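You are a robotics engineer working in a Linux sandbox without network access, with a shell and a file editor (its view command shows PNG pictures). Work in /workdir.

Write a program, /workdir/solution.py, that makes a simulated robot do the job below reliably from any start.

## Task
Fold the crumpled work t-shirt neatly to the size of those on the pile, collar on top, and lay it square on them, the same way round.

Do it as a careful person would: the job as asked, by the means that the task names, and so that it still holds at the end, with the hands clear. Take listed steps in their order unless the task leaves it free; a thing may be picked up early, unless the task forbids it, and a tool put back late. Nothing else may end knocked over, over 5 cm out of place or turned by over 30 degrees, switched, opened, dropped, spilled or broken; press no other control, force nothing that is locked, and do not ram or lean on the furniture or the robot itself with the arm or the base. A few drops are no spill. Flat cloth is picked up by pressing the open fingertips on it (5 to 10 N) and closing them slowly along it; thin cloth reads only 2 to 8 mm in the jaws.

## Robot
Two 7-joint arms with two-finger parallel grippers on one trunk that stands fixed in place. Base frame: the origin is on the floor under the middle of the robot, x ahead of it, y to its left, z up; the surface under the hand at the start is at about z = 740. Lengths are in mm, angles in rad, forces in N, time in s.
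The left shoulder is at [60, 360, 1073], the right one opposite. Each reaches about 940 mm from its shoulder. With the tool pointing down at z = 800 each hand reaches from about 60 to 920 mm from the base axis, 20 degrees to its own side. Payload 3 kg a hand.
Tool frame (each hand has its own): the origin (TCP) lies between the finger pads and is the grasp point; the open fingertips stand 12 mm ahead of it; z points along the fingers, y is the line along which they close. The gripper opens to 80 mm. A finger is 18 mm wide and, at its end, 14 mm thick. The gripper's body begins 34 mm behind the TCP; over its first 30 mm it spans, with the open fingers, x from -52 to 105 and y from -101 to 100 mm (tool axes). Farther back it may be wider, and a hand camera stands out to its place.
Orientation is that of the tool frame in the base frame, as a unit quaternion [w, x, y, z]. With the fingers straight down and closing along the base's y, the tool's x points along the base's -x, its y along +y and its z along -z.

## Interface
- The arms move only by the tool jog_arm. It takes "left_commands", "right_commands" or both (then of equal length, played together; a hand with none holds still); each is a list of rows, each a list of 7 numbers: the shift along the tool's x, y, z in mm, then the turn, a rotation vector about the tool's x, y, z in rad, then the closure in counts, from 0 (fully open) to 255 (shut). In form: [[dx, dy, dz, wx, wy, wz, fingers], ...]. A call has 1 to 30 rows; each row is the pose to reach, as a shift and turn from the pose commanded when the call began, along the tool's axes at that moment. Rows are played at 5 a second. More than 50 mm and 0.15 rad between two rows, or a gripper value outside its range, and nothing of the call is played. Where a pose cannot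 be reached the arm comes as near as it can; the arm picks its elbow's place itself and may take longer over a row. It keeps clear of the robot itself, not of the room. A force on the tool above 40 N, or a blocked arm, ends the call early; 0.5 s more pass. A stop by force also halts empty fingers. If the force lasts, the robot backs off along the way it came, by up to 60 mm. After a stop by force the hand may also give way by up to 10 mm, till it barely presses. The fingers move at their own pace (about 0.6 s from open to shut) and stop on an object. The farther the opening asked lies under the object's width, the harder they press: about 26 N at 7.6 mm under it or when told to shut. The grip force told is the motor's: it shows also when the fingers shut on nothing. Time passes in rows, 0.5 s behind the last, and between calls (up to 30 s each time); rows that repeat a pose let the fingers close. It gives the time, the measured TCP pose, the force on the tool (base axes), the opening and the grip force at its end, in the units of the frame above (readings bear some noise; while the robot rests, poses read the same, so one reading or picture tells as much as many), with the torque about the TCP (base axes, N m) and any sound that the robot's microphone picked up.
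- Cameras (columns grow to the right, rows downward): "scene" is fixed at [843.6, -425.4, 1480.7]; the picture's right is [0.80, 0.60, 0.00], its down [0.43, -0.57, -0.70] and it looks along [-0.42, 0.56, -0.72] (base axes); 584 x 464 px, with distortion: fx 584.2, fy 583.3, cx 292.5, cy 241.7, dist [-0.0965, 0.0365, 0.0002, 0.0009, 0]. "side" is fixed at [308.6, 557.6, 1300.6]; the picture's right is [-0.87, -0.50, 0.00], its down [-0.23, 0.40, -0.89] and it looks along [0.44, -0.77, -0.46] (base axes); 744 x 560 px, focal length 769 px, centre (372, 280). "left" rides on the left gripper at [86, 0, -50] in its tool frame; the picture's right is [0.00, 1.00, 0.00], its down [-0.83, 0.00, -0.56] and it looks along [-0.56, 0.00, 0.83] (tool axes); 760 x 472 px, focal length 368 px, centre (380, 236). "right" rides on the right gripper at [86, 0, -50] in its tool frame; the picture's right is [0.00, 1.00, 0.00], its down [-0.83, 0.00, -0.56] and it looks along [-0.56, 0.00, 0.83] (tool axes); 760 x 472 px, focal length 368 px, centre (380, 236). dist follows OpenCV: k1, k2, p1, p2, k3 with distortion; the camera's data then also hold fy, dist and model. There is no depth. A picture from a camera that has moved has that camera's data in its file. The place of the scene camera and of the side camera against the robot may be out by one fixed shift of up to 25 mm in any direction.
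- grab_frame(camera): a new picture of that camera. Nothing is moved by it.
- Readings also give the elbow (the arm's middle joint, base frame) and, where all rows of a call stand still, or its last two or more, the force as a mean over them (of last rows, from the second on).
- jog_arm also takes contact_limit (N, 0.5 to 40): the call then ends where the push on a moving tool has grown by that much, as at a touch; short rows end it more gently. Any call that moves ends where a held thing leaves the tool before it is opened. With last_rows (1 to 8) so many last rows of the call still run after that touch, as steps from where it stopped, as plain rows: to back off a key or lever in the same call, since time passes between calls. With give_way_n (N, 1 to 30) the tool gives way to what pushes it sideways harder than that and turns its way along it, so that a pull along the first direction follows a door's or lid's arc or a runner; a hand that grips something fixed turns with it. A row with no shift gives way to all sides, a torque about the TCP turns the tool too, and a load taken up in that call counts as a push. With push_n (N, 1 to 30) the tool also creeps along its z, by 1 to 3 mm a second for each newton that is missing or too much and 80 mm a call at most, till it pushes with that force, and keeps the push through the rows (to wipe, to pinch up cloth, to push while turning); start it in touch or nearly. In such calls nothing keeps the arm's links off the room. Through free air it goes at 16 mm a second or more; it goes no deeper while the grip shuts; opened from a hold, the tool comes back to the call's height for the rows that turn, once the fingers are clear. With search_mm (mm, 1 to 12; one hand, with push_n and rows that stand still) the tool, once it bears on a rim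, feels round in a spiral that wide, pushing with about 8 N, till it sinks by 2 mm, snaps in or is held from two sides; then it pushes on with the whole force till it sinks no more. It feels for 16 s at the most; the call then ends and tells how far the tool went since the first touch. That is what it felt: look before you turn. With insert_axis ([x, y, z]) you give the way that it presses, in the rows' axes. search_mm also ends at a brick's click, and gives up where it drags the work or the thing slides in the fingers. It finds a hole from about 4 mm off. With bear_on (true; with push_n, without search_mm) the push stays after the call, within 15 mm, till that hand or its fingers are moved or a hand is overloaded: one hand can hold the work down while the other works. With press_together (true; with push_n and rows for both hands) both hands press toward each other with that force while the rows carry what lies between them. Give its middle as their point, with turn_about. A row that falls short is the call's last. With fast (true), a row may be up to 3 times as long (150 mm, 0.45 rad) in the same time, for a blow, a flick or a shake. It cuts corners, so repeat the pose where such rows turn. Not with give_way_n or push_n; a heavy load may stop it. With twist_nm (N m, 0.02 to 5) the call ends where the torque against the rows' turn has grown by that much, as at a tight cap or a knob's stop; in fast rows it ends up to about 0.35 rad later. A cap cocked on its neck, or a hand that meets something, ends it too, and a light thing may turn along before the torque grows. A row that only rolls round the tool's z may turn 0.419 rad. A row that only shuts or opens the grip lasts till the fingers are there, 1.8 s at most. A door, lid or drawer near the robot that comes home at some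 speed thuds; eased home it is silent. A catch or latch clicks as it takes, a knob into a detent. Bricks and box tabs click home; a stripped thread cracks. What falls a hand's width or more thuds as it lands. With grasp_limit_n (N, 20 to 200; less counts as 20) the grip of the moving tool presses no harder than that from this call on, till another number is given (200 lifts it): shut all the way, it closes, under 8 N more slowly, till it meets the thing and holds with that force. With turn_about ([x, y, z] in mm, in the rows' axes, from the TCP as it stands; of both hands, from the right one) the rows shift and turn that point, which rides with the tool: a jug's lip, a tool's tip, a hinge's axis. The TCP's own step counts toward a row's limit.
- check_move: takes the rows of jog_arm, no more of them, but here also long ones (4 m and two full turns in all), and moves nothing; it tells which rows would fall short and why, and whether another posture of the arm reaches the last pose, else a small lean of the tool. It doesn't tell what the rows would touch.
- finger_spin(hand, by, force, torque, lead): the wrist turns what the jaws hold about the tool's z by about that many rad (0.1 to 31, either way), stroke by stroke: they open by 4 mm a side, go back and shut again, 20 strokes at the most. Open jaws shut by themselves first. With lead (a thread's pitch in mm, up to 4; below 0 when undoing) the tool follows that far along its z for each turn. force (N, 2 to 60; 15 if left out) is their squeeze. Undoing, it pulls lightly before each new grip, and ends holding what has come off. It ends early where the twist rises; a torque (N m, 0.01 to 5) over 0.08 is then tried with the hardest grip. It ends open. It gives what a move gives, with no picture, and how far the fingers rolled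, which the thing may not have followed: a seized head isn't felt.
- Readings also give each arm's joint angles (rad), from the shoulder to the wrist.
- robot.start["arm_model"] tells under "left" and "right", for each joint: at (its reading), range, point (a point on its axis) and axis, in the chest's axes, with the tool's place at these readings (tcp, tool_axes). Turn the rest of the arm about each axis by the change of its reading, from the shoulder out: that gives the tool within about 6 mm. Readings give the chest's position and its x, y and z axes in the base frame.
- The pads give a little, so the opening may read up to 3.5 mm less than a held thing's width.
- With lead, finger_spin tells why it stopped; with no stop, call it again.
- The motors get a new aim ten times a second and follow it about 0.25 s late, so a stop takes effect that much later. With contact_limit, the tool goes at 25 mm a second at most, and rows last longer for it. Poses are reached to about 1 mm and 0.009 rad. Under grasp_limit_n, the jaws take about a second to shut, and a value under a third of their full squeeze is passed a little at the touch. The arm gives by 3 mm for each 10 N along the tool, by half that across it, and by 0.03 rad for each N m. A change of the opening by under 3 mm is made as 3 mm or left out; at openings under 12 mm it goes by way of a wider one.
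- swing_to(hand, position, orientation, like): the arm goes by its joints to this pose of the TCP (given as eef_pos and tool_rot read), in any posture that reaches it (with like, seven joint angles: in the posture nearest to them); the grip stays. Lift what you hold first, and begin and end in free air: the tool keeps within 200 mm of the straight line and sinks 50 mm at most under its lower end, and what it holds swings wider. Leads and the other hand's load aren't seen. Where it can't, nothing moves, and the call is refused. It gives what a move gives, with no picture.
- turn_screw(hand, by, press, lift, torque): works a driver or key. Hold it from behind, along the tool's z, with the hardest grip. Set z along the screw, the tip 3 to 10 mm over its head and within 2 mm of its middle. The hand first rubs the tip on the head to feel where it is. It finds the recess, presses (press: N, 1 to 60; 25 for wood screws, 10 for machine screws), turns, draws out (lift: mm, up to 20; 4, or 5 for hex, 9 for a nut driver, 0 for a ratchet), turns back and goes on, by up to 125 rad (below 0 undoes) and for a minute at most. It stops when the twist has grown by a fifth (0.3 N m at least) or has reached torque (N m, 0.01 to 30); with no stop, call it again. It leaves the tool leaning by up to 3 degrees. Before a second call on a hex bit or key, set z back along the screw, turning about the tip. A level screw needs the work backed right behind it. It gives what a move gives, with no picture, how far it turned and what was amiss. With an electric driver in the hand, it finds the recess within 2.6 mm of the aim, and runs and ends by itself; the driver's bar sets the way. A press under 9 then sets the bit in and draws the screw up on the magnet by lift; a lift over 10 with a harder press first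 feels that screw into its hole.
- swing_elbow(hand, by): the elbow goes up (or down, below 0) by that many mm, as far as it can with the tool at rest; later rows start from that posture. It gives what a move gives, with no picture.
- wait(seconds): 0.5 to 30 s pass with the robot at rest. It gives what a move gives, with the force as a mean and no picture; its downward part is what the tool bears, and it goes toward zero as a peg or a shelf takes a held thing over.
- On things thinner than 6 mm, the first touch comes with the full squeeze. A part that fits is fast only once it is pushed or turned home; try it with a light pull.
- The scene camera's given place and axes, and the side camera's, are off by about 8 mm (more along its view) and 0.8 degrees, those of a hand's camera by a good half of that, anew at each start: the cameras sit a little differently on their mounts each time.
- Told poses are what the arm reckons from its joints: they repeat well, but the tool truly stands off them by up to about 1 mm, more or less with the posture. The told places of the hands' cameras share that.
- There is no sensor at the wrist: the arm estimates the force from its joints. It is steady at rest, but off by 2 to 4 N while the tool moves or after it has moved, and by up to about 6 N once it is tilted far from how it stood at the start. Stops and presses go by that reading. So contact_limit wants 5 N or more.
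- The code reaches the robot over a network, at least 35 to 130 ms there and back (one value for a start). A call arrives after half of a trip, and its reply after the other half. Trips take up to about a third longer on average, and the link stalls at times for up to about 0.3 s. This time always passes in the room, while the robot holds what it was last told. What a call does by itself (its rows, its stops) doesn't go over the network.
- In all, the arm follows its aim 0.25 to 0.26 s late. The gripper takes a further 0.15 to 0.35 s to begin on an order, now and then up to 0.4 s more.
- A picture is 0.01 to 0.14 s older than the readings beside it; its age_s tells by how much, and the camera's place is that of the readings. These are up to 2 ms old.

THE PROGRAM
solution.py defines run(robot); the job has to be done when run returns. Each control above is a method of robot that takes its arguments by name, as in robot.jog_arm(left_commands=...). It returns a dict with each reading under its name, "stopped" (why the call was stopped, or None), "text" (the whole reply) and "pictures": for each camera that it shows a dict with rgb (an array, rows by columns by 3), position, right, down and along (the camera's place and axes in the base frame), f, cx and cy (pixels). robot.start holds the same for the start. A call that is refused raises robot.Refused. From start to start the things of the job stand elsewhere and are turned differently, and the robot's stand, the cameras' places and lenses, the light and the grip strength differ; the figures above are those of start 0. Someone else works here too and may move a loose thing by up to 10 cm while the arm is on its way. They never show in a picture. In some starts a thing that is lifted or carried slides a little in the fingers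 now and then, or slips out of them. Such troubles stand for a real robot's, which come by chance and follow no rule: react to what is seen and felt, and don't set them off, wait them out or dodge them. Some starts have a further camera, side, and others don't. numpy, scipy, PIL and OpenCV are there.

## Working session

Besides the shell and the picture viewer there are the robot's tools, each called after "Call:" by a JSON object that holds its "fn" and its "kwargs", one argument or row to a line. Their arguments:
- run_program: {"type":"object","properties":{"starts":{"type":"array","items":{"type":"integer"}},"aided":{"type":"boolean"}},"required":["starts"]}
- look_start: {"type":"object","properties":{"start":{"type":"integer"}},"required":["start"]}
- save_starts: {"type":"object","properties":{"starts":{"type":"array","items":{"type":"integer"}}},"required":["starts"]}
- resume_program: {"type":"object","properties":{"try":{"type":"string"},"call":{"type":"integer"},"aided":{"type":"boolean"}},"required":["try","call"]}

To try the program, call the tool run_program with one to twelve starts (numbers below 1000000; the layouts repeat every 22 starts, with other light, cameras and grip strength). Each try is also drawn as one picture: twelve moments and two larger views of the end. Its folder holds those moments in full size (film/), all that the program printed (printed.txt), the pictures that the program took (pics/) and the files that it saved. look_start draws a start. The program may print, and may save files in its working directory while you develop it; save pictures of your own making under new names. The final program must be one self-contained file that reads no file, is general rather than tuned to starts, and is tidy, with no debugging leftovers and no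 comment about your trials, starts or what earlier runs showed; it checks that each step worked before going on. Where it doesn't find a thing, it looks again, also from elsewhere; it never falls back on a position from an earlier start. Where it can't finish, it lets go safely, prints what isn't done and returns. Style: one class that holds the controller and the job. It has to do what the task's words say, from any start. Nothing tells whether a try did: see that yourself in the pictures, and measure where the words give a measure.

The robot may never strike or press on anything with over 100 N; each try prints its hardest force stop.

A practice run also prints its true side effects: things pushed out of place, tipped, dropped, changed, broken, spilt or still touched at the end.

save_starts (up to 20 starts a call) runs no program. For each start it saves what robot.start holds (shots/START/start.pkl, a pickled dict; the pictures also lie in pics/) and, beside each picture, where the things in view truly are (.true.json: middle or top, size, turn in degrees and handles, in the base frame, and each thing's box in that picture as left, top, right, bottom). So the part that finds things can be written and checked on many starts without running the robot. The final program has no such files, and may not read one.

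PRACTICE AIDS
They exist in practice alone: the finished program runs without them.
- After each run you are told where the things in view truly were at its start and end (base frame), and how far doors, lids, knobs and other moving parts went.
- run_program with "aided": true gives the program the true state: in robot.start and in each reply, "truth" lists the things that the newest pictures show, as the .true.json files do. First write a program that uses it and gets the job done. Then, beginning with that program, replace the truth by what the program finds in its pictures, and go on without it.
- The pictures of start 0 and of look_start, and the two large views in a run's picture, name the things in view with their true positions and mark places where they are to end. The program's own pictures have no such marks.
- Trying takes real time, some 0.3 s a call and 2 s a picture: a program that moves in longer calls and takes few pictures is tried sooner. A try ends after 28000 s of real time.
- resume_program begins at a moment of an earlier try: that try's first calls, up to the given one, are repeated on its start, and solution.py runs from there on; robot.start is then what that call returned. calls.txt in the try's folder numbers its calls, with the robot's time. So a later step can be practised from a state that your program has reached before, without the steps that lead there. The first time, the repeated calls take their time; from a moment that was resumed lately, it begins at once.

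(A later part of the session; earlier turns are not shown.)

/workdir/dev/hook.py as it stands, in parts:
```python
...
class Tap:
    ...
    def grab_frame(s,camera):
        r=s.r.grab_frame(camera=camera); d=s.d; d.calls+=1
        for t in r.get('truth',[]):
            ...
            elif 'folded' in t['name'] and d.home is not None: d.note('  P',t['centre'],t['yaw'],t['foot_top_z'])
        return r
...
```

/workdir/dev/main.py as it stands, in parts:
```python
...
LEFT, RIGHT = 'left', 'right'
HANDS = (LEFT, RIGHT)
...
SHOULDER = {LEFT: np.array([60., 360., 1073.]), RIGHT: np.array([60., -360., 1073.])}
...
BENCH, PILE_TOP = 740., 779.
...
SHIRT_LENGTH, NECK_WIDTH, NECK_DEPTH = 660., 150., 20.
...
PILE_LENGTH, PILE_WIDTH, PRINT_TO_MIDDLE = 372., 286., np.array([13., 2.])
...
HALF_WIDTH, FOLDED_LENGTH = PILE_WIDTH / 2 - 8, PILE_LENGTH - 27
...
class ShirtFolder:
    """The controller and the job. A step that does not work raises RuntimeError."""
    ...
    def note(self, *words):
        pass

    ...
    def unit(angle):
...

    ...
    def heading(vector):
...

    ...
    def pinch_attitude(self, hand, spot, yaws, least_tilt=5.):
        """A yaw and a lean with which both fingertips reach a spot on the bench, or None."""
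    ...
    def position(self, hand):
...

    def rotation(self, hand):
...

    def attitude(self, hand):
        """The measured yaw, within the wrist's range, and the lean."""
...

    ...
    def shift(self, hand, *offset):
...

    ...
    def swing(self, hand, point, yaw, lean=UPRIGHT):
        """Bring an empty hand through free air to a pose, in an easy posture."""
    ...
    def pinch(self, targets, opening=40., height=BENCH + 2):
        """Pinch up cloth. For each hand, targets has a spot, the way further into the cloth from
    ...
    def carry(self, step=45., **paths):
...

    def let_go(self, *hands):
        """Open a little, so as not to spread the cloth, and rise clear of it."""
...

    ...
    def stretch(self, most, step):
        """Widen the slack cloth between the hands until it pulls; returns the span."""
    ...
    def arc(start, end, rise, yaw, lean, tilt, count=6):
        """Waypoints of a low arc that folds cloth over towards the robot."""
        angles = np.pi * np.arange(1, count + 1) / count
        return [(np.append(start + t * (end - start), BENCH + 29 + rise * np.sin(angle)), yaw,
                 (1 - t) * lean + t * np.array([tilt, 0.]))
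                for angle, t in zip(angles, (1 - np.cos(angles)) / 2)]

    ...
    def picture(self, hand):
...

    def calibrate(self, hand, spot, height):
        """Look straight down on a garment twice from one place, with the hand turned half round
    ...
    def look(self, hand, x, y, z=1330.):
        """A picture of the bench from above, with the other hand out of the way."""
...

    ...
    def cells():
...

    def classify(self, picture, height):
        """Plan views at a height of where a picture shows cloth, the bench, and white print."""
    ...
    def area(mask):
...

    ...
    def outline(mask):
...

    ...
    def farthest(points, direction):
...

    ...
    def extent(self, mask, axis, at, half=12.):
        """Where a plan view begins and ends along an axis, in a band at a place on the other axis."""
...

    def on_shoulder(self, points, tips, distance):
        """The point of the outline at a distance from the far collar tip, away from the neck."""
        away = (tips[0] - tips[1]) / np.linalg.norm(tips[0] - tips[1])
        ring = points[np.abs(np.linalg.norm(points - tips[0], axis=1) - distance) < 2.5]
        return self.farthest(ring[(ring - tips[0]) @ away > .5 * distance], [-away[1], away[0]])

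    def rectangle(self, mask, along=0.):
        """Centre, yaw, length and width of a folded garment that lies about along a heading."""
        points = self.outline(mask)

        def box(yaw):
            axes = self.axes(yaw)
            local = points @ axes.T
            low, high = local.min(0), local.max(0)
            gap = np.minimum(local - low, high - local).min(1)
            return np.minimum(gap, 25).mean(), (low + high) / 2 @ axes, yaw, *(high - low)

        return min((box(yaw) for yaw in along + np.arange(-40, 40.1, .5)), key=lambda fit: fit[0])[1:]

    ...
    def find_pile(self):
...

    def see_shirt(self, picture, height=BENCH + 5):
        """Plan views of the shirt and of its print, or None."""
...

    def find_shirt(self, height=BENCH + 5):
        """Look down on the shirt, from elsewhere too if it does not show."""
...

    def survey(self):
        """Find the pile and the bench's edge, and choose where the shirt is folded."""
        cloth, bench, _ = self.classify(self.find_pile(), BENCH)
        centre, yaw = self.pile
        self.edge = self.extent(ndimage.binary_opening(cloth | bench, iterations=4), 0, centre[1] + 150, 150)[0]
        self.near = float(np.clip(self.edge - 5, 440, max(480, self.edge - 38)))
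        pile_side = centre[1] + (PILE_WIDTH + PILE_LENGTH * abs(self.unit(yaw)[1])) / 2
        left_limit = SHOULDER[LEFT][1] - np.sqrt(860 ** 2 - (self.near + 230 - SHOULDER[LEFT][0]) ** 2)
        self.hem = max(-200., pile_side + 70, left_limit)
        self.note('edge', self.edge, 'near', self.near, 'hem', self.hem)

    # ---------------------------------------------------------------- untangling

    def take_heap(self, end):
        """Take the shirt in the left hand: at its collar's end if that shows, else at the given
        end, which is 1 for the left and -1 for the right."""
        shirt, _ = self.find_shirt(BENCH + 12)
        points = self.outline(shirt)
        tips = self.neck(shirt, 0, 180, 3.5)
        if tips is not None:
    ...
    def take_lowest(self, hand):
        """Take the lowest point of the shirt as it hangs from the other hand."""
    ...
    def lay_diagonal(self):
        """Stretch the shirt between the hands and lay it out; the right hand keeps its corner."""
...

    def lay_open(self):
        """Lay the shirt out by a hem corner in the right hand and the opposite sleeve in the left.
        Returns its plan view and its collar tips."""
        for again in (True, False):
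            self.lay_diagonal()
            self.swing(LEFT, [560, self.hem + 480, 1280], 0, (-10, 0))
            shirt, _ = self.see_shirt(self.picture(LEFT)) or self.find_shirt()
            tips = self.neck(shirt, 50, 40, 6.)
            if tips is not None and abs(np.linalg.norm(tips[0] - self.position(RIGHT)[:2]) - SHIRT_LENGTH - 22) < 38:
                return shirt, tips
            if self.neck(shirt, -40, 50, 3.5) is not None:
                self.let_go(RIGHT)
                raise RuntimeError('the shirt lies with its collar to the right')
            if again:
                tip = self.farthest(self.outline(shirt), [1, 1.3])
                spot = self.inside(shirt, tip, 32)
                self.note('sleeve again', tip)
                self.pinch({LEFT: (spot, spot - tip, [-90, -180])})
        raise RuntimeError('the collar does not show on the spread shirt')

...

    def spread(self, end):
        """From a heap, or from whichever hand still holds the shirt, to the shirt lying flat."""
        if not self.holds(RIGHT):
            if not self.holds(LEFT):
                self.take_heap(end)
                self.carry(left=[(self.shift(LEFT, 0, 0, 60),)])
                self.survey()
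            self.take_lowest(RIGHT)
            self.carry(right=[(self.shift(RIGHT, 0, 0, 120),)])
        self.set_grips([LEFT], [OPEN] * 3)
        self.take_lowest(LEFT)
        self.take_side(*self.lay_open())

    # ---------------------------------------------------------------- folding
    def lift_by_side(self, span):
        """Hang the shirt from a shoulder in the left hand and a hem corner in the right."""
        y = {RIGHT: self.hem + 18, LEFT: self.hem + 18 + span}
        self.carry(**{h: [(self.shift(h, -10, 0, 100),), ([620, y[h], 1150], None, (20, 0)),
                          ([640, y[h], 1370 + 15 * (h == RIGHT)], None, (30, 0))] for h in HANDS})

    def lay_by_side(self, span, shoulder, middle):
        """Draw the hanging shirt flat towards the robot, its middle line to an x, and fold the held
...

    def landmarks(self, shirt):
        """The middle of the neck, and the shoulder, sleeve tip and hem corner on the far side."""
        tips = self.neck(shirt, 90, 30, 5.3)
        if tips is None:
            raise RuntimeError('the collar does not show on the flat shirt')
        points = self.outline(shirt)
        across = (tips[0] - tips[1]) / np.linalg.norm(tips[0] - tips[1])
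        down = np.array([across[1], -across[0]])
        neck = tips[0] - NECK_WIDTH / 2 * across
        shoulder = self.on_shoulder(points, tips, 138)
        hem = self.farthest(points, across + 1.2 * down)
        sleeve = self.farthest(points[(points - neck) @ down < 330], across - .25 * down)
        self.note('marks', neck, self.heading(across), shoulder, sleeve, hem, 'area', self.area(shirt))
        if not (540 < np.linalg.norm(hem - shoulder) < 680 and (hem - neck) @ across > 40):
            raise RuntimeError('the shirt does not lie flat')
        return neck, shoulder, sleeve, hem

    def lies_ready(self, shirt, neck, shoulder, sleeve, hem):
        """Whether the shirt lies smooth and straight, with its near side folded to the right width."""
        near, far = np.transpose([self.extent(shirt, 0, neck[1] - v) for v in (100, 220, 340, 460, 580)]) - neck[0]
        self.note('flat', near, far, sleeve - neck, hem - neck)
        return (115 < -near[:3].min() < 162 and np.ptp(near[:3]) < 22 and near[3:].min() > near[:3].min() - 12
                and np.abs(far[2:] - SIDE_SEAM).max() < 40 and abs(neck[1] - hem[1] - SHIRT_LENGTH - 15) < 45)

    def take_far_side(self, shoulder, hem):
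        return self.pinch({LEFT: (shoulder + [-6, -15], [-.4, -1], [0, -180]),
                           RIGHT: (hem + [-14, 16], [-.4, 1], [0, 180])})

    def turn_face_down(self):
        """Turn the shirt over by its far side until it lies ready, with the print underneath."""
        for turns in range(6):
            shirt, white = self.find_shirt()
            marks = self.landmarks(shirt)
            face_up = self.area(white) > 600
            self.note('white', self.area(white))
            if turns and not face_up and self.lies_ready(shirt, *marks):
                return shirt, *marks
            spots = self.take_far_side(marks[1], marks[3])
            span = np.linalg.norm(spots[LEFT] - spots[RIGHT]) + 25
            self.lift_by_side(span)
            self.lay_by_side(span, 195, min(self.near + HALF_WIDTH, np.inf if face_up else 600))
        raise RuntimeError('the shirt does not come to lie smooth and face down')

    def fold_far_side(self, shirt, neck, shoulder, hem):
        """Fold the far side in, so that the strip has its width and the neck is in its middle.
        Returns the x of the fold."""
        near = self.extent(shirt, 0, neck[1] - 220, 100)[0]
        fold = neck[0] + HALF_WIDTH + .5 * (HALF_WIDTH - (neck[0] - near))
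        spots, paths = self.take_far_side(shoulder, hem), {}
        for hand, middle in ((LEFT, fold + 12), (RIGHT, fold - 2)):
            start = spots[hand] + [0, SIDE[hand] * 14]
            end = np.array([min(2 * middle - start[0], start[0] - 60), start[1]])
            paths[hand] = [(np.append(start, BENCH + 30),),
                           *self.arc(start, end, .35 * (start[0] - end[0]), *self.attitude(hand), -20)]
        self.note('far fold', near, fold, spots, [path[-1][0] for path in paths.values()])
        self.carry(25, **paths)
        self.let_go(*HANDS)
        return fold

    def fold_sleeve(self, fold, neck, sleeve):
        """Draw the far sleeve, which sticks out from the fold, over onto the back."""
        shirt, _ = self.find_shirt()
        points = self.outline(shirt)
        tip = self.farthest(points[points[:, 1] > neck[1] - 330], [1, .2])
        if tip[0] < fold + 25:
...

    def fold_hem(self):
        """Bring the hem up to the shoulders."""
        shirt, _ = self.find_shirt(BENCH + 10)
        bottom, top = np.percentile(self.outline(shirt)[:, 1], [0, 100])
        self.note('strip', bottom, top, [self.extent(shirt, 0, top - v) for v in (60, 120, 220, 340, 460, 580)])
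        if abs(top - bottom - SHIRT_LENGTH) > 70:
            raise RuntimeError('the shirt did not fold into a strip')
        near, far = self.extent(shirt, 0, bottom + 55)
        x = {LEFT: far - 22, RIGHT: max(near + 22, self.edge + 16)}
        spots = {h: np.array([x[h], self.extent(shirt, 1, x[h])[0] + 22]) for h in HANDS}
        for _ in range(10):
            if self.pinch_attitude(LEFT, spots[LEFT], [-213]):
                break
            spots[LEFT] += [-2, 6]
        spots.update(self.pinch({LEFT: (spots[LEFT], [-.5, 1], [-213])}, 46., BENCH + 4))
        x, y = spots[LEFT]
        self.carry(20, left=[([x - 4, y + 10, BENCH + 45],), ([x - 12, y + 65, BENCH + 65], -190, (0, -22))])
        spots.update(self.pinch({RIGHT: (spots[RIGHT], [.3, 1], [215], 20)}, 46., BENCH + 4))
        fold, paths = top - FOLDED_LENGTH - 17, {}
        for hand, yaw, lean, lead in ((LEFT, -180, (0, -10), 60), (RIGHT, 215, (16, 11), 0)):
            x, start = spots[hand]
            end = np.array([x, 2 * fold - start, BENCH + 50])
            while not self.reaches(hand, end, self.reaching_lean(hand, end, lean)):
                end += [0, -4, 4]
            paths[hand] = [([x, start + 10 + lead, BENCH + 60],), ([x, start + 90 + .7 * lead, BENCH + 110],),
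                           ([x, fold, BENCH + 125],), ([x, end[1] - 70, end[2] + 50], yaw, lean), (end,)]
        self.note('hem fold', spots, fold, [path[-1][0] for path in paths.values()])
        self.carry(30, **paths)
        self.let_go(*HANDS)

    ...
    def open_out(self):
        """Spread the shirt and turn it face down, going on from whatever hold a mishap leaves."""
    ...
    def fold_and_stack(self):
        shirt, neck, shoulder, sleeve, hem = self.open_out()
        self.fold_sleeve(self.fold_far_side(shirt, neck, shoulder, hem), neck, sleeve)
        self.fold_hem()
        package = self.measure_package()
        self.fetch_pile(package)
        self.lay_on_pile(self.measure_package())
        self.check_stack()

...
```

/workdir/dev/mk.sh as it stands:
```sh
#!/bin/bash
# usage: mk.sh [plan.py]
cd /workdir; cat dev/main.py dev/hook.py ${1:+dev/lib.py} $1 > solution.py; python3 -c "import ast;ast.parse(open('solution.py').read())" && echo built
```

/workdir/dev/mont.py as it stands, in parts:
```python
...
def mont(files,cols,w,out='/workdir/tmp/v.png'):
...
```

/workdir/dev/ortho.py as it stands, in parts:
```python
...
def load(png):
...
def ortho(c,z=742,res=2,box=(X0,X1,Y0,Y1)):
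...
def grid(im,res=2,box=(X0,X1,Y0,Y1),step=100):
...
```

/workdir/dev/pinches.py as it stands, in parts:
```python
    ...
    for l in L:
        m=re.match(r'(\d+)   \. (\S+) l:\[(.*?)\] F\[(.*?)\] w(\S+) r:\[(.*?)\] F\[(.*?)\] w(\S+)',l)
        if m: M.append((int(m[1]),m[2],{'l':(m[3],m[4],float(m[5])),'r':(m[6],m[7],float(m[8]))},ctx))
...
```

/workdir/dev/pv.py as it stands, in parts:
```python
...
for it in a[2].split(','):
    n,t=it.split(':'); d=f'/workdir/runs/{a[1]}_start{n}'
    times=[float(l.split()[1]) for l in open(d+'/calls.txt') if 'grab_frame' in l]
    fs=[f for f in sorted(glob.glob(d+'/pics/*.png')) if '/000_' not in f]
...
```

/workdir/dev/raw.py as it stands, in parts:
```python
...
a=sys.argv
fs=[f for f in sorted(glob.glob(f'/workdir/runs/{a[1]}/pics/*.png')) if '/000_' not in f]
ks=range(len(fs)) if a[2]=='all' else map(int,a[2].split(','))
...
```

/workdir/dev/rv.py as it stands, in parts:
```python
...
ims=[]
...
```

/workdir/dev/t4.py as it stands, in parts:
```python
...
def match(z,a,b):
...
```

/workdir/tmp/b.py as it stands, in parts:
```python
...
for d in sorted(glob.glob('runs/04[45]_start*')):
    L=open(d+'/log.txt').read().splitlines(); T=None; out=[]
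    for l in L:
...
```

```bash
cd /workdir; python3 - <<'E'
s=open('dev/main.py').read()
def rep(a,b,new):
    global s
    i=s.index(a); j=s.index(b,i); s=s[:i]+new+s[j:]
rep("    def on_shoulder(self","    def rectangle(self",'''    def along_outline(self, points, start, distance, heading):
        """The point of an outline at a distance from a start, most nearly along a heading."""
        return self.farthest(points[np.abs(np.linalg.norm(points - start, axis=1) - distance) < 2.5], self.unit(heading))

''')
rep("    def survey(self):","    # ---------------------------------------------------------------- untangling",'''    def find_edge(self):
        """Find the bench's front edge, and choose how near to it the shirt is folded."""
        y = self.pile[0][1] + 150
        cloth, bench, _ = self.classify(self.look(RIGHT, 510., y, 1270.), BENCH)
        self.edge = self.extent(ndimage.binary_opening(cloth | bench, iterations=4), 0, y, 150)[0]
        self.near = float(np.clip(self.edge - 5, 440, max(480, self.edge - 38)))

    def choose_place(self):
        """Choose where the hem is to lie: clear of the pile, and within the left hand's reach."""
        centre, yaw = self.pile
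        pile_side = centre[1] + (PILE_WIDTH + PILE_LENGTH * abs(self.unit(yaw)[1])) / 2
        left_limit = SHOULDER[LEFT][1] - np.sqrt(860 ** 2 - (self.near + 230 - SHOULDER[LEFT][0]) ** 2)
        self.hem = max(-200., pile_side + 70, left_limit)
        self.note('edge', self.edge, 'near', self.near, 'hem', self.hem)

''')
rep("    def lay_open(self):","    def spread(self",'''    def edge_target(self, points, start, distances, heading):
        """A pinch of the left hand across the shirt's far edge, at the first of some distances
        from a start that is within reach. Returns that distance and the target."""
        for distance in distances:
            before, point, after = (self.along_outline(points, start, distance + d, heading) for d in (-30, 0, 30))
            normal = (self.heading(after - before) + 45) % 180 - 45 - 90
            normal += 180 * (normal < -45)
            target = point - 15 * self.unit(normal), -self.unit(normal), normal - np.array([90, 80, 70])
            if self.pinch_attitude(LEFT, target[0], target[2]):
                break
        self.note('edge target', distance, target)
        return distance, target

    def take_side(self):
        """Laid out by a hem corner and the opposite sleeve, the shirt shows its other sleeve at the
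        far side. Take the shoulder next to that, and lay the shirt out by it and the hem corner."""
        self.swing(LEFT, [560, self.hem + 480, 1280], 0, (-10, 0))
        shirt, _ = self.see_shirt(self.picture(LEFT)) or self.find_shirt()
        if self.neck(shirt, -40, 50, 3.5) is not None:
            self.let_go(RIGHT)
            raise RuntimeError('the shirt lies with its collar to the right')
        points, corner = self.outline(shirt), self.position(RIGHT)[:2]
        sleeve = self.farthest(points[np.linalg.norm(points - corner, axis=1) > 500], [1, -.4])
        distance, target = self.edge_target(points, sleeve, (215, 240, 265), 90)
        self.note('shoulder', sleeve, np.linalg.norm(sleeve - corner), np.linalg.norm(target[0] - corner))
        if not (sleeve[0] > corner[0] + 270 and np.linalg.norm(sleeve - corner) < 610 and
                560 < np.linalg.norm(target[0] - corner) < 700):
            raise RuntimeError('the shoulder does not show on the spread shirt')
        self.pinch({LEFT: target})

        # The other hem corner may lie across the held side. It slides off while that hangs steep.
        steep = np.array([640., self.hem + 310, 1310.])
        self.carry(left=[(self.shift(LEFT, -10, 0, 100),), (steep, 0, (30, 0)),
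                         *[(steep + [0, 0, drop],) for drop in (-40, 0) * 3]],
                   right=[(self.shift(RIGHT, 10, 10, 10),), *[([570, self.hem + 60, 800],)] * 7])
        self.lift_by_side(565)
        self.lay_by_side(self.stretch(620, 20), 365 - .9 * distance, min(self.near + HALF_WIDTH, 600))

''')
s=s.replace("""                self.survey()
            self.take_lowest(RIGHT)""","""                self.find_pile()
                self.choose_place()
            self.take_lowest(RIGHT)""")
s=s.replace("        self.take_side(*self.lay_open())\n","        self.lay_diagonal()\n        self.take_side()\n")
s=s.replace("""        self.carry(**{h: [(self.shift(h, -10, 0, 100),), ([620, y[h], 1150], None, (20, 0)),
                          ([640, y[h], 1370 + 15 * (h == RIGHT)], None, (30, 0))] for h in HANDS})
""","""        self.carry(**{h: [([640, y[h], 1370 + 15 * (h == RIGHT)], None, (30, 0))] for h in HANDS})
""")
rep("    def landmarks(self","    def lies_ready(self",'''    def landmarks(self, shirt):
        """The middle of the neck, or None, and the shoulder and the hem corner on the far side."""
        points, tips, neck = self.outline(shirt), self.neck(shirt, 90, 30, 4.), None
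        hem = self.farthest(points, [1, -1.2])
        if tips is None:
            sleeve = self.farthest(points[points[:, 1] > hem[1] + 400], [1, .1])
            shoulder = self.along_outline(points, sleeve, 200, 120)
        else:
            neck = tips[0] + NECK_WIDTH / 2 * self.unit(self.heading(tips[1] - tips[0]))
            shoulder = self.along_outline(points, tips[0], 138, 20)
        self.note('marks', neck, shoulder, hem, 'area', self.area(shirt))
        if not (530 < np.linalg.norm(hem - shoulder) < 690 and abs(hem[0] - shoulder[0]) < 170):
            raise RuntimeError('the shirt does not lie flat')
        return neck, shoulder, hem

''')
s=s.replace("def lies_ready(self, shirt, neck, shoulder, sleeve, hem):","def lies_ready(self, shirt, neck, hem):").replace("self.note('flat', near, far, sleeve - neck, hem - neck)","self.note('flat', near, far, hem - neck)")
rep("    def take_far_side(self","    def fold_hem(self",'''    def turn_face_down(self):
        """Turn the shirt over by its far side until it lies ready, with the print underneath."""
        for turns in range(6):
            shirt, white = self.find_shirt()
            neck, shoulder, hem = self.landmarks(shirt)
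            face_up = self.area(white) > 600
            self.note('white', self.area(white))
            if turns and not face_up and neck is not None and self.lies_ready(shirt, neck, hem):
                return shirt, neck, shoulder, hem
            spots = self.pinch({LEFT: (shoulder + [-6, -15], [-.4, -1], [0, -180]),
                                RIGHT: (hem + [-14, 16], [-.4, 1], [0, 180])})
            span = np.linalg.norm(spots[LEFT] - spots[RIGHT]) + 25
            self.carry(**{h: [(self.shift(h, -10, 0, 100),), ([620, spots[h][1], 1150], None, (20, 0))] for h in HANDS})
            self.lift_by_side(span)
            self.lay_by_side(span, 195, min(self.near + HALF_WIDTH, np.inf if face_up else 600))
        raise RuntimeError('the shirt does not come to lie smooth and face down')

    def fold_far_side(self, shirt, neck, shoulder, hem):
        """Fold the far side in by its sleeve and its hem corner, so that the strip has its width
        and the neck is in its middle."""
        near = self.extent(shirt, 0, neck[1] - 220, 100)[0]
        fold = neck[0] + HALF_WIDTH + .5 * (HALF_WIDTH - (neck[0] - near))
        _, sleeve = self.edge_target(self.outline(shirt), shoulder, (110, 90, 70, 50), 20)
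        spots, paths = self.pinch({LEFT: sleeve, RIGHT: (hem + [-14, 16], [-.4, 1], [0, 180])}), {}
        for hand, middle, pull in ((LEFT, fold + self.K[0], 4), (RIGHT, fold + self.K[1], -8)):
            start = spots[hand] + [0, pull]
            end = np.array([min(2 * middle - start[0], start[0] - 60), start[1]])
            paths[hand] = [(np.append(start, BENCH + 22),),
                           *self.arc(start, end, self.K[2] * (start[0] - end[0]), *self.attitude(hand), self.K[3])]
        self.note('far fold', near, fold, spots, [path[-1][0] for path in paths.values()])
        self.carry(20, **paths)
        self.let_go(*HANDS)

    K = 10, 5, .25, 0

''')
s=s.replace("""        shirt, neck, shoulder, sleeve, hem = self.open_out()
        self.fold_sleeve(self.fold_far_side(shirt, neck, shoulder, hem), neck, sleeve)
""","""        self.fold_far_side(*self.open_out())
""")
s=s.replace("""        self.survey()
        self.calibrate(RIGHT, self.pile[0], PILE_TOP)
""","""        self.find_pile()
        self.calibrate(RIGHT, self.pile[0], PILE_TOP)
        self.find_edge()
        self.choose_place()
""")
s=s.replace("BENCH + 29 + rise * np.sin(angle)","BENCH + 24 + rise * np.sin(angle)")
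open('dev/main.py','w').write(s)
E
cat dev/t5.py | head -40; cat dev/mock.py | head -60
```

```text
import sys,glob,json; sys.path.insert(0,'/workdir/dev')
import numpy as np, main as M
from ortho import load
d=M.ShirtFolder.__new__(M.ShirtFolder); d.loaded=False
R=[]; np.set_printoptions(suppress=True,linewidth=200)
for n in range(24):
    T={}
    for f in glob.glob(f'/workdir/shots/{n}/**/*.true.json',recursive=True):
        for x in json.load(open(f))['things']:
            if 'folded' in x['name']: T[round(x['centre'][2])]=x
    if 769 not in T: print(n,'no truth',list(T)); continue
    run='044' if n<12 else '045'
    f=[f for f in sorted(glob.glob(f'/workdir/runs/{run}_start{n}/pics/*right.png')) if '/000_' not in f][0]
    p=load(f); fit=d.see_pile(p); t=T[769]; yaw=t['yaw']+90; A=np.array([d.unit(yaw),d.unit(yaw+90)]); c=np.array(t['centre'][:2])
    cloth,_,white=d.classify(p,779.); d.pile=fit; w=d.cells()[white&d.footprint(-20)]
    m=w.mean(0); ev,V=np.linalg.eigh(np.cov((w-m).T)); a=(d.heading(V[:,0])+90)%180-90
    pts=d.outline([q for q in d.parts(cloth) if (q&d.footprint(0)).any()][0]); loc=(pts-c)@A.T
    row=[*(A@(fit[0]-c)),fit[1]-yaw,*(A@(m-c)),a-yaw,*loc.min(0),*loc.max(0),len(w)*4]; R.append(row)
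    print(n,np.round(row,1),'low',np.round(A@(np.array(T[749]['centre'][:2])-c)) if 749 in T else '',T[749]['yaw']-t['yaw'] if 749 in T else '',t['size'])
np.set_printoptions(suppress=True,linewidth=200); print(np.round(np.mean(R,0),1)); print(np.round(np.std(R,0),1))
import sys,glob,os,pickle; sys.path.insert(0,'/workdir/dev')
import numpy as np
from ortho import load
from scipy.spatial.transform import Rotation as Ro
src=open('/workdir/solution.py').read(); G={}; exec(src,G); SF=G['ShirtFolder']
def shifted(f,dx=0,dy=0,mirror=None):
    p=load('/workdir/'+f); p['position']=p['position']+[dx,dy,0]
    if mirror:
        M=np.array([-1,1,1.]); p['position']=p['position']*M+[mirror,0,0]
        for k in ('right','down','along'): p[k]=p[k]*M
    return p
class Mock:
    class Refused(Exception): pass
    def __init__(s,dx):
        s.start=pickle.load(open('/workdir/shots/1/start.pkl','rb')); s.r=dict(s.start); s.n={}; s.dx=dx; s.r['text']=''; s.r['stopped']=None
    def ok(s,h,q,Q):
        z=Q[:,2]; a=q-210*z-G['SHOULDER'][h]; al=a@z; return np.hypot(al,np.linalg.norm(a-al*z)-88)<712
    def set(s,h,p,R):
        x,y,z,w=Ro.from_matrix(R).as_quat(); s.r[h+'_eef_pos']=list(p); s.r[h+'_tool_rot']=[w,x,y,z]
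    def jog_arm(s,**k):
        s.r=dict(s.r); s.r['text']=''
        for h in ('left','right'):
            if h+'_commands' in k:
                w,x,y,z=s.r[h+'_tool_rot']; R=Ro.from_quat([x,y,z,w]).as_matrix(); p=np.array(s.r[h+'_eef_pos'])
                rows=np.array(k[h+'_commands']); import json; json.dumps(k); bad=0
                for r in rows:
                    q,Q=p+R@r[:3],R@Ro.from_rotvec(r[3:6]).as_matrix()
                    G['ARM_LENGTH']+=7; bad+=not s.ok(h,q,Q); G['ARM_LENGTH']-=7
                if bad: s.r['text']+=f'{h} short in {bad} rows\n'
                r6=np.vstack([np.zeros(6),rows[:,:6]]); assert np.linalg.norm(np.diff(r6[:,:3],axis=0),axis=1).max()<=50
                RR=Ro.from_rotvec(r6[:,3:]); assert (RR[:-1].inv()*RR[1:]).magnitude().max()<=.15
                s.set(h,q,Q); s.r[h+'_grip_width']=round(max(3,80*(1-r[6]/255)))
        s.r['clock']+=len(rows)*.2+.6
        return s.r
    def swing_to(s,hand,position,orientation,like):
        s.r=dict(s.r); s.r[hand+'_eef_pos']=position; s.r[hand+'_tool_rot']=orientation; s.r['clock']+=2.5; return s.r
    def grab_frame(s,camera):
        f=sys._getframe(1); names=[]
        while f: names.append(f.f_code.co_name); f=f.f_back
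        D=s.dx
        for key,make in [('slide_pile',None),('find_pile',None),('take_tail',lambda n:shifted('runs/009_start1/pics/019_right.png',D) if camera=='right' else shifted('runs/010_start1/pics/035_left.png',D,60)),
            ('untangle',lambda n:shifted('shots/1/pics/000_left.png',D)),('take_side',lambda n:shifted('runs/044_start4/pics/050_left.png')),
            ('turn_face_down',lambda n:shifted('runs/035_start1/pics/091_right.png',min(D,20),70) if n==0 else shifted('runs/036_start1/pics/112_right.png',D+10,80)),
            ('fold_hem',lambda n:shifted('runs/042_start1/pics/134_right.png',D+10,90+D/2)),('measure_package',lambda n:shifted('runs/038_start1/pics/143_right.png',D+10,160))]:
            if key in names:
                n=s.n.get(key,0); s.n[key]=n+1
                if make is None:
                    p=shifted('runs/043_start14/pics/012_right.png'); d=sys._getframe(1).f_locals['s']
                    if d.pile is not None: p['position']=p['position']+np.append(d.pile[0]-[808,-526],0)
                else:
                    p=make(n)
                    if key=='measure_package': p['rgb']=p['rgb'].copy(); p['rgb'][:,:190]=p['rgb'][200,560]
                return {'pictures':{camera:p}}
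os.chdir('/workdir/tmp'); G['run'](Mock(float(sys.argv[1])))
```

```bash
cd /workdir; python3 - <<'E'
s=open('dev/main.py').read()
s=s.replace("""            normal = (self.heading(after - before) + 45) % 180 - 45 - 90
            normal += 180 * (normal < -45)
""","""            normal = (self.heading(after - before) + 135) % 180 - 45
""")
open('dev/main.py','w').write(s)
E
cat > dev/t6.py <<'E'
"""t6.py RUN mode start:time,... : run the vision of take_side (d) or landmarks (f) on old pictures"""
import sys,glob,re; sys.path.insert(0,'/workdir/dev')
from ortho import *
from mont import mont
import main as M
a=sys.argv; res=2.8; box=(350,1030,-320,680); ims=[]
class Stop(Exception): pass
for it in a[3].split(','):
    n,t=it.split(':'); dd=f'/workdir/runs/{a[1]}_start{n}'
    times=[float(l.split()[1]) for l in open(dd+'/calls.txt') if 'grab_frame' in l]
    fs=[f for f in sorted(glob.glob(dd+'/pics/*.png')) if '/000_' not in f]
    f=[f for f,k in zip(fs,times) if k<=float(t)+1][-1]; p=load(f)
    L=[l for l in open(dd+'/log.txt') if re.match(r'\d+   \. ',l) and int(l.split()[0])<=float(t)][-1]
    r=np.array(re.search(r'r:\[(.*?)\]',L)[1].split(),float)
    d=M.ShirtFolder.__new__(M.ShirtFolder); d.loaded=False; d.pile=(np.array([700.,-700]),0); d.hem=-200
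    d.swing=lambda *a:None; d.picture=lambda h:p; d.position=lambda h:r; d.let_go=lambda *a:None
    marks=[]; msg=''
    def pinch(T,*a):
        for t in T.values(): marks.append((t[0],t[1]))
        raise Stop
    d.pinch=pinch; d.note=lambda *w: print(it,*[np.round(x) if isinstance(x,(np.ndarray,float)) else x for x in w]) if w[0] in('shoulder',) else None
    try:
        if a[2]=='d': d.take_side()
        else:
            sh,_=d.see_shirt(p); neck,s,h=d.landmarks(sh); marks+=[(s,np.zeros(2)),(h,np.zeros(2))]; msg='neck' if neck is not None else 'no neck'
            k,t=d.edge_target(d.outline(sh),s,(110,90,70,50),20); marks.append(t[:2]); msg+=f' {k}'
    except Stop: pass
    except RuntimeError as e: msg=str(e)[:40]
    im=grid(ortho(p,745,res,box),res,box,100)[:,:,::-1].copy(); im=cv2.convertScaleAbs(im,alpha=1.25)
    px=lambda q:(int((box[3]-q[1])/res),int((box[1]-q[0])/res))
    for q,v in marks: cv2.circle(im,px(q),3,(0,0,255),-1); cv2.line(im,px(q-30*v),px(q+30*v),(0,0,255),1)
    cv2.putText(im,f'{it} {msg}',(30,26),0,.45,(255,255,255),1); ims.append(im)
mont(ims,5,ims[0].shape[1])
E
python3 dev/t6.py 066 d 22:121,29:120,29:159,33:130,33:173,32:129,32:171,37:131,24:113,36:124,41:290,41:334,33:232,30:289,30:334,28:130,41:126,30:124,27:122,40:129,28:294,41:549,33:525,29:415,29:376 | cut -c1-100; cp tmp/v.png tmp/a.png;  python3 dev/t6.py 066 f 28:186,41:180,30:171,22:213,37:222,27:177,29:266,40:259,29:465,28:459,24:199,27:387,41:718,24:239,27:465
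```

```text
22:121 shoulder [923. 240.] 533.0 612.0
29:120 shoulder [881. 128.] 545.0 627.0
29:159 shoulder [789. 368.] 667.0 744.0
33:130 shoulder [841. 190.] 533.0 616.0
33:173 shoulder [797. 246.] 541.0 604.0
32:129 shoulder [952. 116.] 500.0 646.0
32:171 shoulder [801. 288.] 503.0 678.0
37:131 shoulder [927. 212.] 520.0 617.0
24:113 shoulder [899. 126.] 541.0 610.0
36:124 shoulder [925. 232.] 501.0 658.0
41:290 shoulder [831. 182.] 536.0 623.0
41:334 shoulder [789. 236.] 545.0 616.0
33:232 shoulder [779. 260.] 538.0 619.0
30:289 shoulder [839. 186.] 521.0 624.0
30:334 shoulder [741. 260.] 525.0 716.0
28:130 shoulder [923. 192.] 500.0 630.0
41:126 shoulder [929.  46.] 540.0 608.0
30:124 shoulder [941.  26.] 513.0 638.0
27:122 shoulder [931.   6.] 530.0 600.0
40:129 shoulder [901.  82.] 539.0 611.0
29:415 shoulder [877.  90.] 524.0 645.0
29:376 shoulder [782. 166.] 501.0 653.0
```

View /workdir/tmp/a.png

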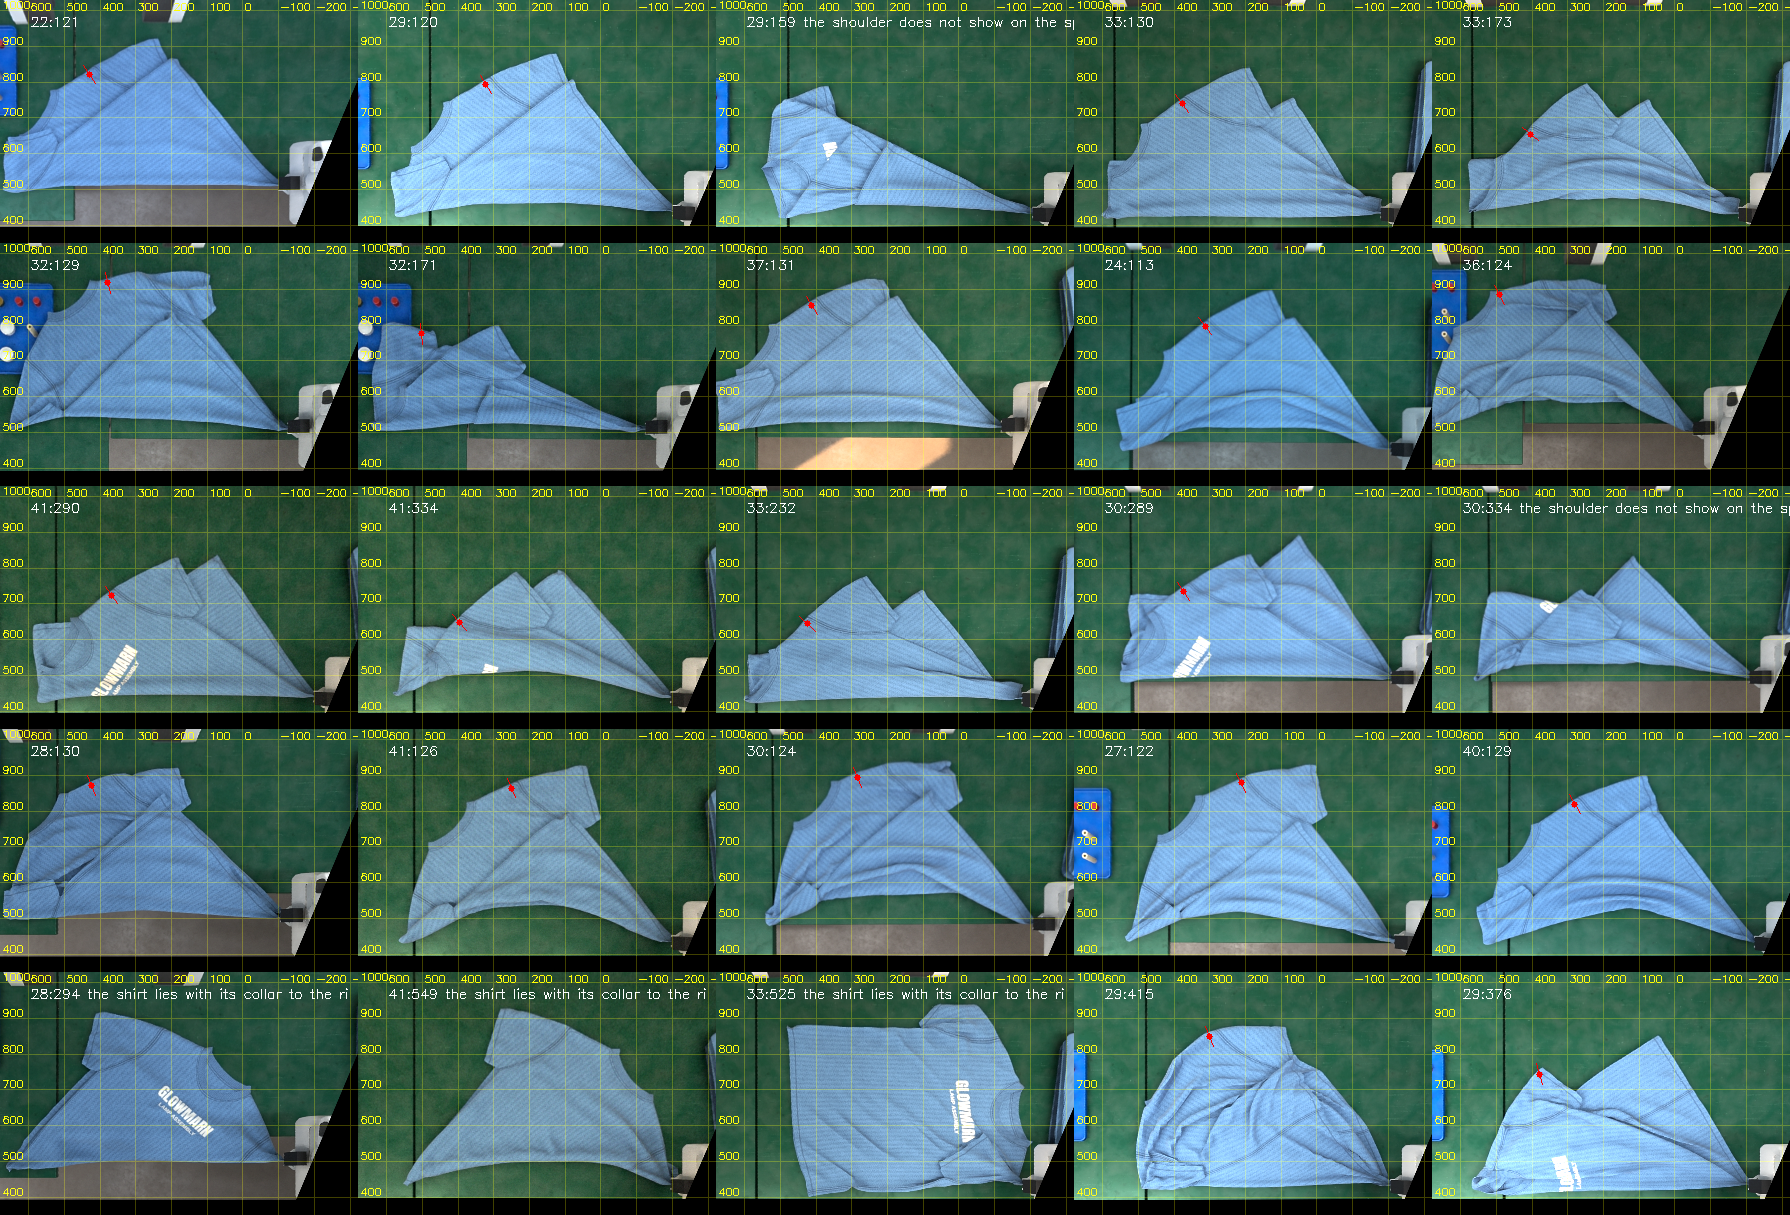

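View /workdir/tmp/v.png

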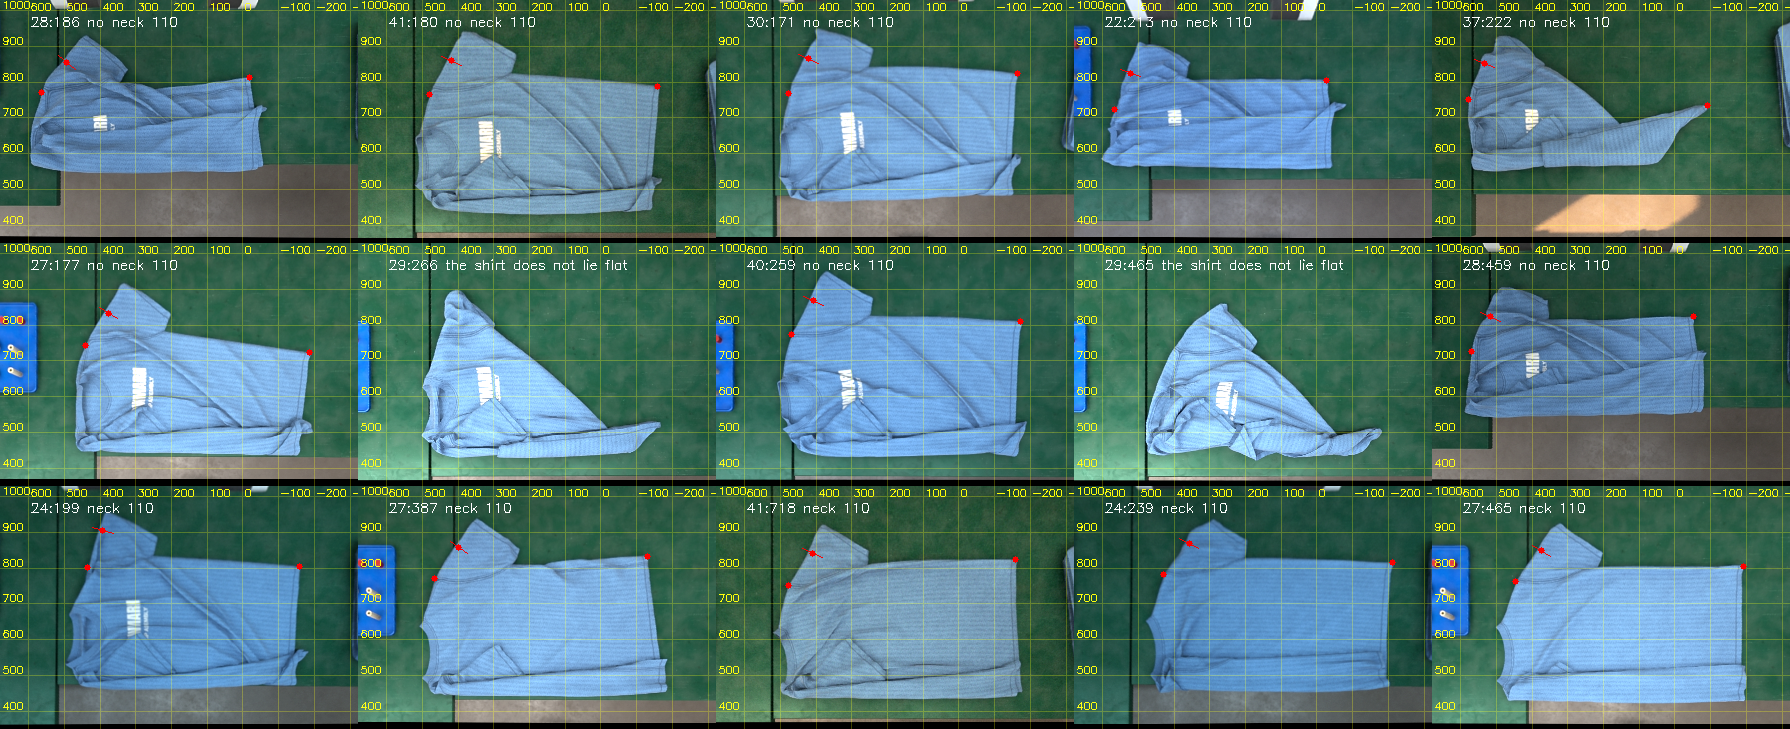

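```bash
cd /workdir; python3 - <<'E'
s=open('dev/main.py').read()
s=s.replace("""        if not (sleeve[0] > corner[0] + 270 and np.linalg.norm(sleeve - corner) < 610 and
                560 < np.linalg.norm(target[0] - corner) < 700):
""","""        hollow = np.linalg.norm(self.cells()[shirt] - (sleeve + target[0]) / 2, axis=1).min()
        if not (hollow < 8 and np.linalg.norm(sleeve - corner) < 610 and 560 < np.linalg.norm(target[0] - corner) < 700):
""")
s=s.replace("and abs(hem[0] - shoulder[0]) < 170):","and abs(hem[0] - shoulder[0]) < 170 and self.area(shirt) > 14e4):")
open('dev/main.py','w').write(s)
E
cat >> dev/lib.py <<'E'
def setup24(d):
    d.edge,d.near,d.hem=484.,479.,-200.; d.pile=(np.array([727.,-441.]),.6); d.limit=1e4; d.bias={RIGHT:np.array([7.,-2]),LEFT:np.array([-6.,0])}
def film(d,every=4,cam='scene'):
    """take a picture every few rows of each carry"""
    jog=d.jog
    def move(step=45.,options=(),**paths):
        rows=d.rows(paths,step)
        for first in range(0,len(rows),every):
            part,commands=rows[first:first+every],dict(options)
            for hand in paths:
                start,turned=d.position(hand),d.rotation(hand)
                commands[hand+'_commands']=[[*(turned.T@(row[hand][0]-start)).tolist(),*Rotation.from_matrix(turned.T@row[hand][1]).as_rotvec().tolist(),d.grip[hand]] for row in part]
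            d.jog(**commands); d.robot.grab_frame(camera=cam)
    def carry(step=45.,**paths): move(step,**paths)
    d.carry=carry
E
cat > dev/p8.py <<'E'
def plan(d):
    setup24(d)
    shirt,_=d.find_shirt(); neck,shoulder,hem=d.landmarks(shirt); d.lies_ready(shirt,neck,hem)
    film(d,5)
    d.fold_far_side(shirt,neck,shoulder,hem); d.robot.grab_frame(camera='scene')
    shirt,_=d.find_shirt(BENCH+10); bottom,top=np.percentile(d.outline(shirt)[:,1],[0,100])
    d.note('strip',bottom,top,[d.extent(shirt,0,top-v) for v in (60,120,220,340,460,580,640)])
E
dev/mk.sh dev/p8.py
```

```text
built
```

Call:
{"fn": "resume_program", "kwargs": {
  "try": "066_start24",
  "call": 119,
  "aided": true
}}

```text
start 24: the program ran to its end; ended at 270 s after 21 calls; force stops 0; side effects: none; picture: runs/067_start24/film.png
truly, at the start (base frame, mm): blue work t-shirt middle [705.0, 102.0, 752.0], its own corners (two of the hem, then the upper outer ends) [[606.0, -140.0, 741.0], [776.0, -46.0, 742.0], [801.0, 241.0, 744.0], [642.0, -99.0, 741.0]], the middle of its top edge [834.0, 214.0, 742.0], 33% lying open; folded work t-shirt middle [728.0, -442.0, 769.0], turned -90.0 degrees; folded work t-shirt middle [734.0, -451.0, 749.0], turned -92.0 degrees
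truly, at the end (base frame, mm): blue work t-shirt middle [585.0, 162.0, 749.0], its own corners (two of the hem, then the upper outer ends) [[667.0, -205.0, 750.0], [580.0, -179.0, 746.0], [557.0, 356.0, 748.0], [651.0, 357.0, 763.0]], the middle of its top edge [589.0, 449.0, 742.0], 45% lying open
ok 270 148
```

```bash
cd /workdir; cut -c1-200 runs/067_start24/log.txt; ls runs/067_start24/pics | grep png | tail -12; cat dev/raw.py
```

```text
241   T 1 [[823 -205 742] [577 -178 746] [553 361 748] [911 325 741]] neck [583 451 742] open 0.72 top 788 box 
241 neck [0.48 [[658 480] [508 468]]]
241 marks [583 474] [788 430] [822 -213] area 259344
241 flat [-119 -121 -123 -123 -119] [295 339 255 251 247] [239 -687]
241 edge target 110 [[875 357] [-0.44 -0.9] [-26 -16.17 -6.17]]
248   . pinch l:[874 358 760] F[0, 0, 1] w39.5 r:[806 -197 760] F[-2, 1, 0] w40.1 
249   . pinch l:[875 358 756] F[-3, 0, 6] w39.3 r:[806 -197 755] F[-2, -1, 6] w40.1 
256   . pinch l:[875 356 756] F[-4, -2, 8] w2.7 r:[808 -195 755] F[1, 0, 7] w3.0 
256 far fold 462 725 {left:[875 357] right:[808 -197]} [[595 361 764] [652 -205 764]]
257   . fold_far_side l:[839 362 804] F[-2, -3, 2] w2.7 r:[787 -207 782] F[2, 2, -2] w2.7 
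257   T 2 [[804 -211 771] [580 -179 746] [557 356 748] [884 350 773]] neck [589 449 742] open 0.68 top 807 box 
259   . fold_far_side l:[753 361 832] F[-1, -3, 2] w2.7 r:[740 -205 801] F[2, 1, -2] w2.7 
259   T 3 [[757 -209 790] [580 -179 746] [557 356 748] [797 352 798]] neck [589 449 742] open 0.56 top 833 box 
260   . fold_far_side l:[665 361 824] F[-1, -3, 0] w2.7 r:[691 -205 798] F[0, 0, -1] w2.7 
260   T 4 [[707 -209 786] [580 -179 746] [557 356 749] [707 355 788]] neck [589 449 742] open 0.47 top 825 box [[707 -209 786] [710 450 744] [468 438 750] [481 -195 748]]
262   . fold_far_side l:[595 362 766] F[1, -3, 3] w2.7 r:[653 -206 765] F[0, 0, 2] w2.7 
262   T 5 [[669 -210 752] [579 -179 746] [557 356 748] [652 363 762]] neck [589 449 742] open 0.45 top 788 box [[687 -202 742] [698 450 746] [468 438 750] [481 -195 748]]
264   . let_go l:[595 362 765] F[0, -1, 3] w34.6 r:[653 -205 764] F[2, -2, 1] w34.8 
265   . let_go l:[595 362 855] F[-1, -2, 2] w34.8 r:[653 -205 854] F[1, -1, 0] w34.8 
265   T 6 [[667 -205 750] [580 -179 746] [557 356 748] [651 357 763]] neck [589 449 742] open 0.45 top 789 box [[686 -200 748] [696 450 750] [468 438 750] [481 -195 748]]
270   T 7 [[667 -205 750] [580 -179 746] [557 356 748] [651 357 763]] neck [589 449 742] open 0.45 top 789 box [[686 -200 748] [696 450 750] [468 438 750] [481 -195 748]]
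270 strip -216 476 [[464 702] [466 706] [464 710] [464 710] [460 708] [466 702] [470 694]]
150_left.png
152_left.png
160_scene.png
162_scene.png
164_scene.png
166_scene.png
169_scene.png
172_left.png
"""raw.py RUNDIR picks [cols h]: raw pictures side by side"""
import sys,cv2,glob,numpy as np
a=sys.argv
fs=[f for f in sorted(glob.glob(f'/workdir/runs/{a[1]}/pics/*.png')) if '/000_' not in f]
ks=range(len(fs)) if a[2]=='all' else map(int,a[2].split(','))
cols=int(a[3]) if len(a)>3 else 2; h=int(a[4]) if len(a)>4 else 500; w=int(h*760/472)
ims=[]
for k in ks:
    i=cv2.imread(fs[k]); i=cv2.convertScaleAbs(cv2.resize(i,(int(i.shape[1]*h/i.shape[0]),h)),alpha=1.3)
    c=np.zeros((h,w,3),np.uint8); c[:,:i.shape[1]]=i[:,:w]; cv2.putText(c,fs[k].split('/')[-1],(8,20),0,.6,(255,255,255),1); ims.append(c)
while len(ims)%cols: ims.append(ims[0]*0)
cv2.imwrite('/workdir/tmp/v.png',np.vstack([np.hstack(ims[i:i+cols]) for i in range(0,len(ims),cols)]))
```

```bash
cd /workdir; cat > dev/crop.py <<'E'
"""crop.py RUNDIR cam x0 x1 y0 y1 [cols scale]"""
import sys,cv2,glob,numpy as np
a=sys.argv; fs=[f for f in sorted(glob.glob(f'/workdir/runs/{a[1]}/pics/*{a[2]}.png')) if '/000_' not in f]
x0,x1,y0,y1=map(int,a[3:7]); cols=int(a[7]) if len(a)>7 else 3; k=float(a[8]) if len(a)>8 else 2
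ims=[cv2.convertScaleAbs(cv2.resize(cv2.imread(f)[y0:y1,x0:x1],None,fx=k,fy=k,interpolation=cv2.INTER_CUBIC),alpha=1.25) for f in fs[-12:]]
while len(ims)%cols: ims.append(ims[0]*0)
cv2.imwrite('/workdir/tmp/v.png',np.vstack([np.hstack(ims[i:i+cols]) for i in range(0,len(ims),cols)]))
E
python3 dev/rv.py 067 24 -1 1 1.0 430 800 -260 520 750; cp tmp/v.png tmp/a.png; python3 dev/crop.py 067_start24 scene 130 584 60 400 3 1.4
```

```text
1 views
```

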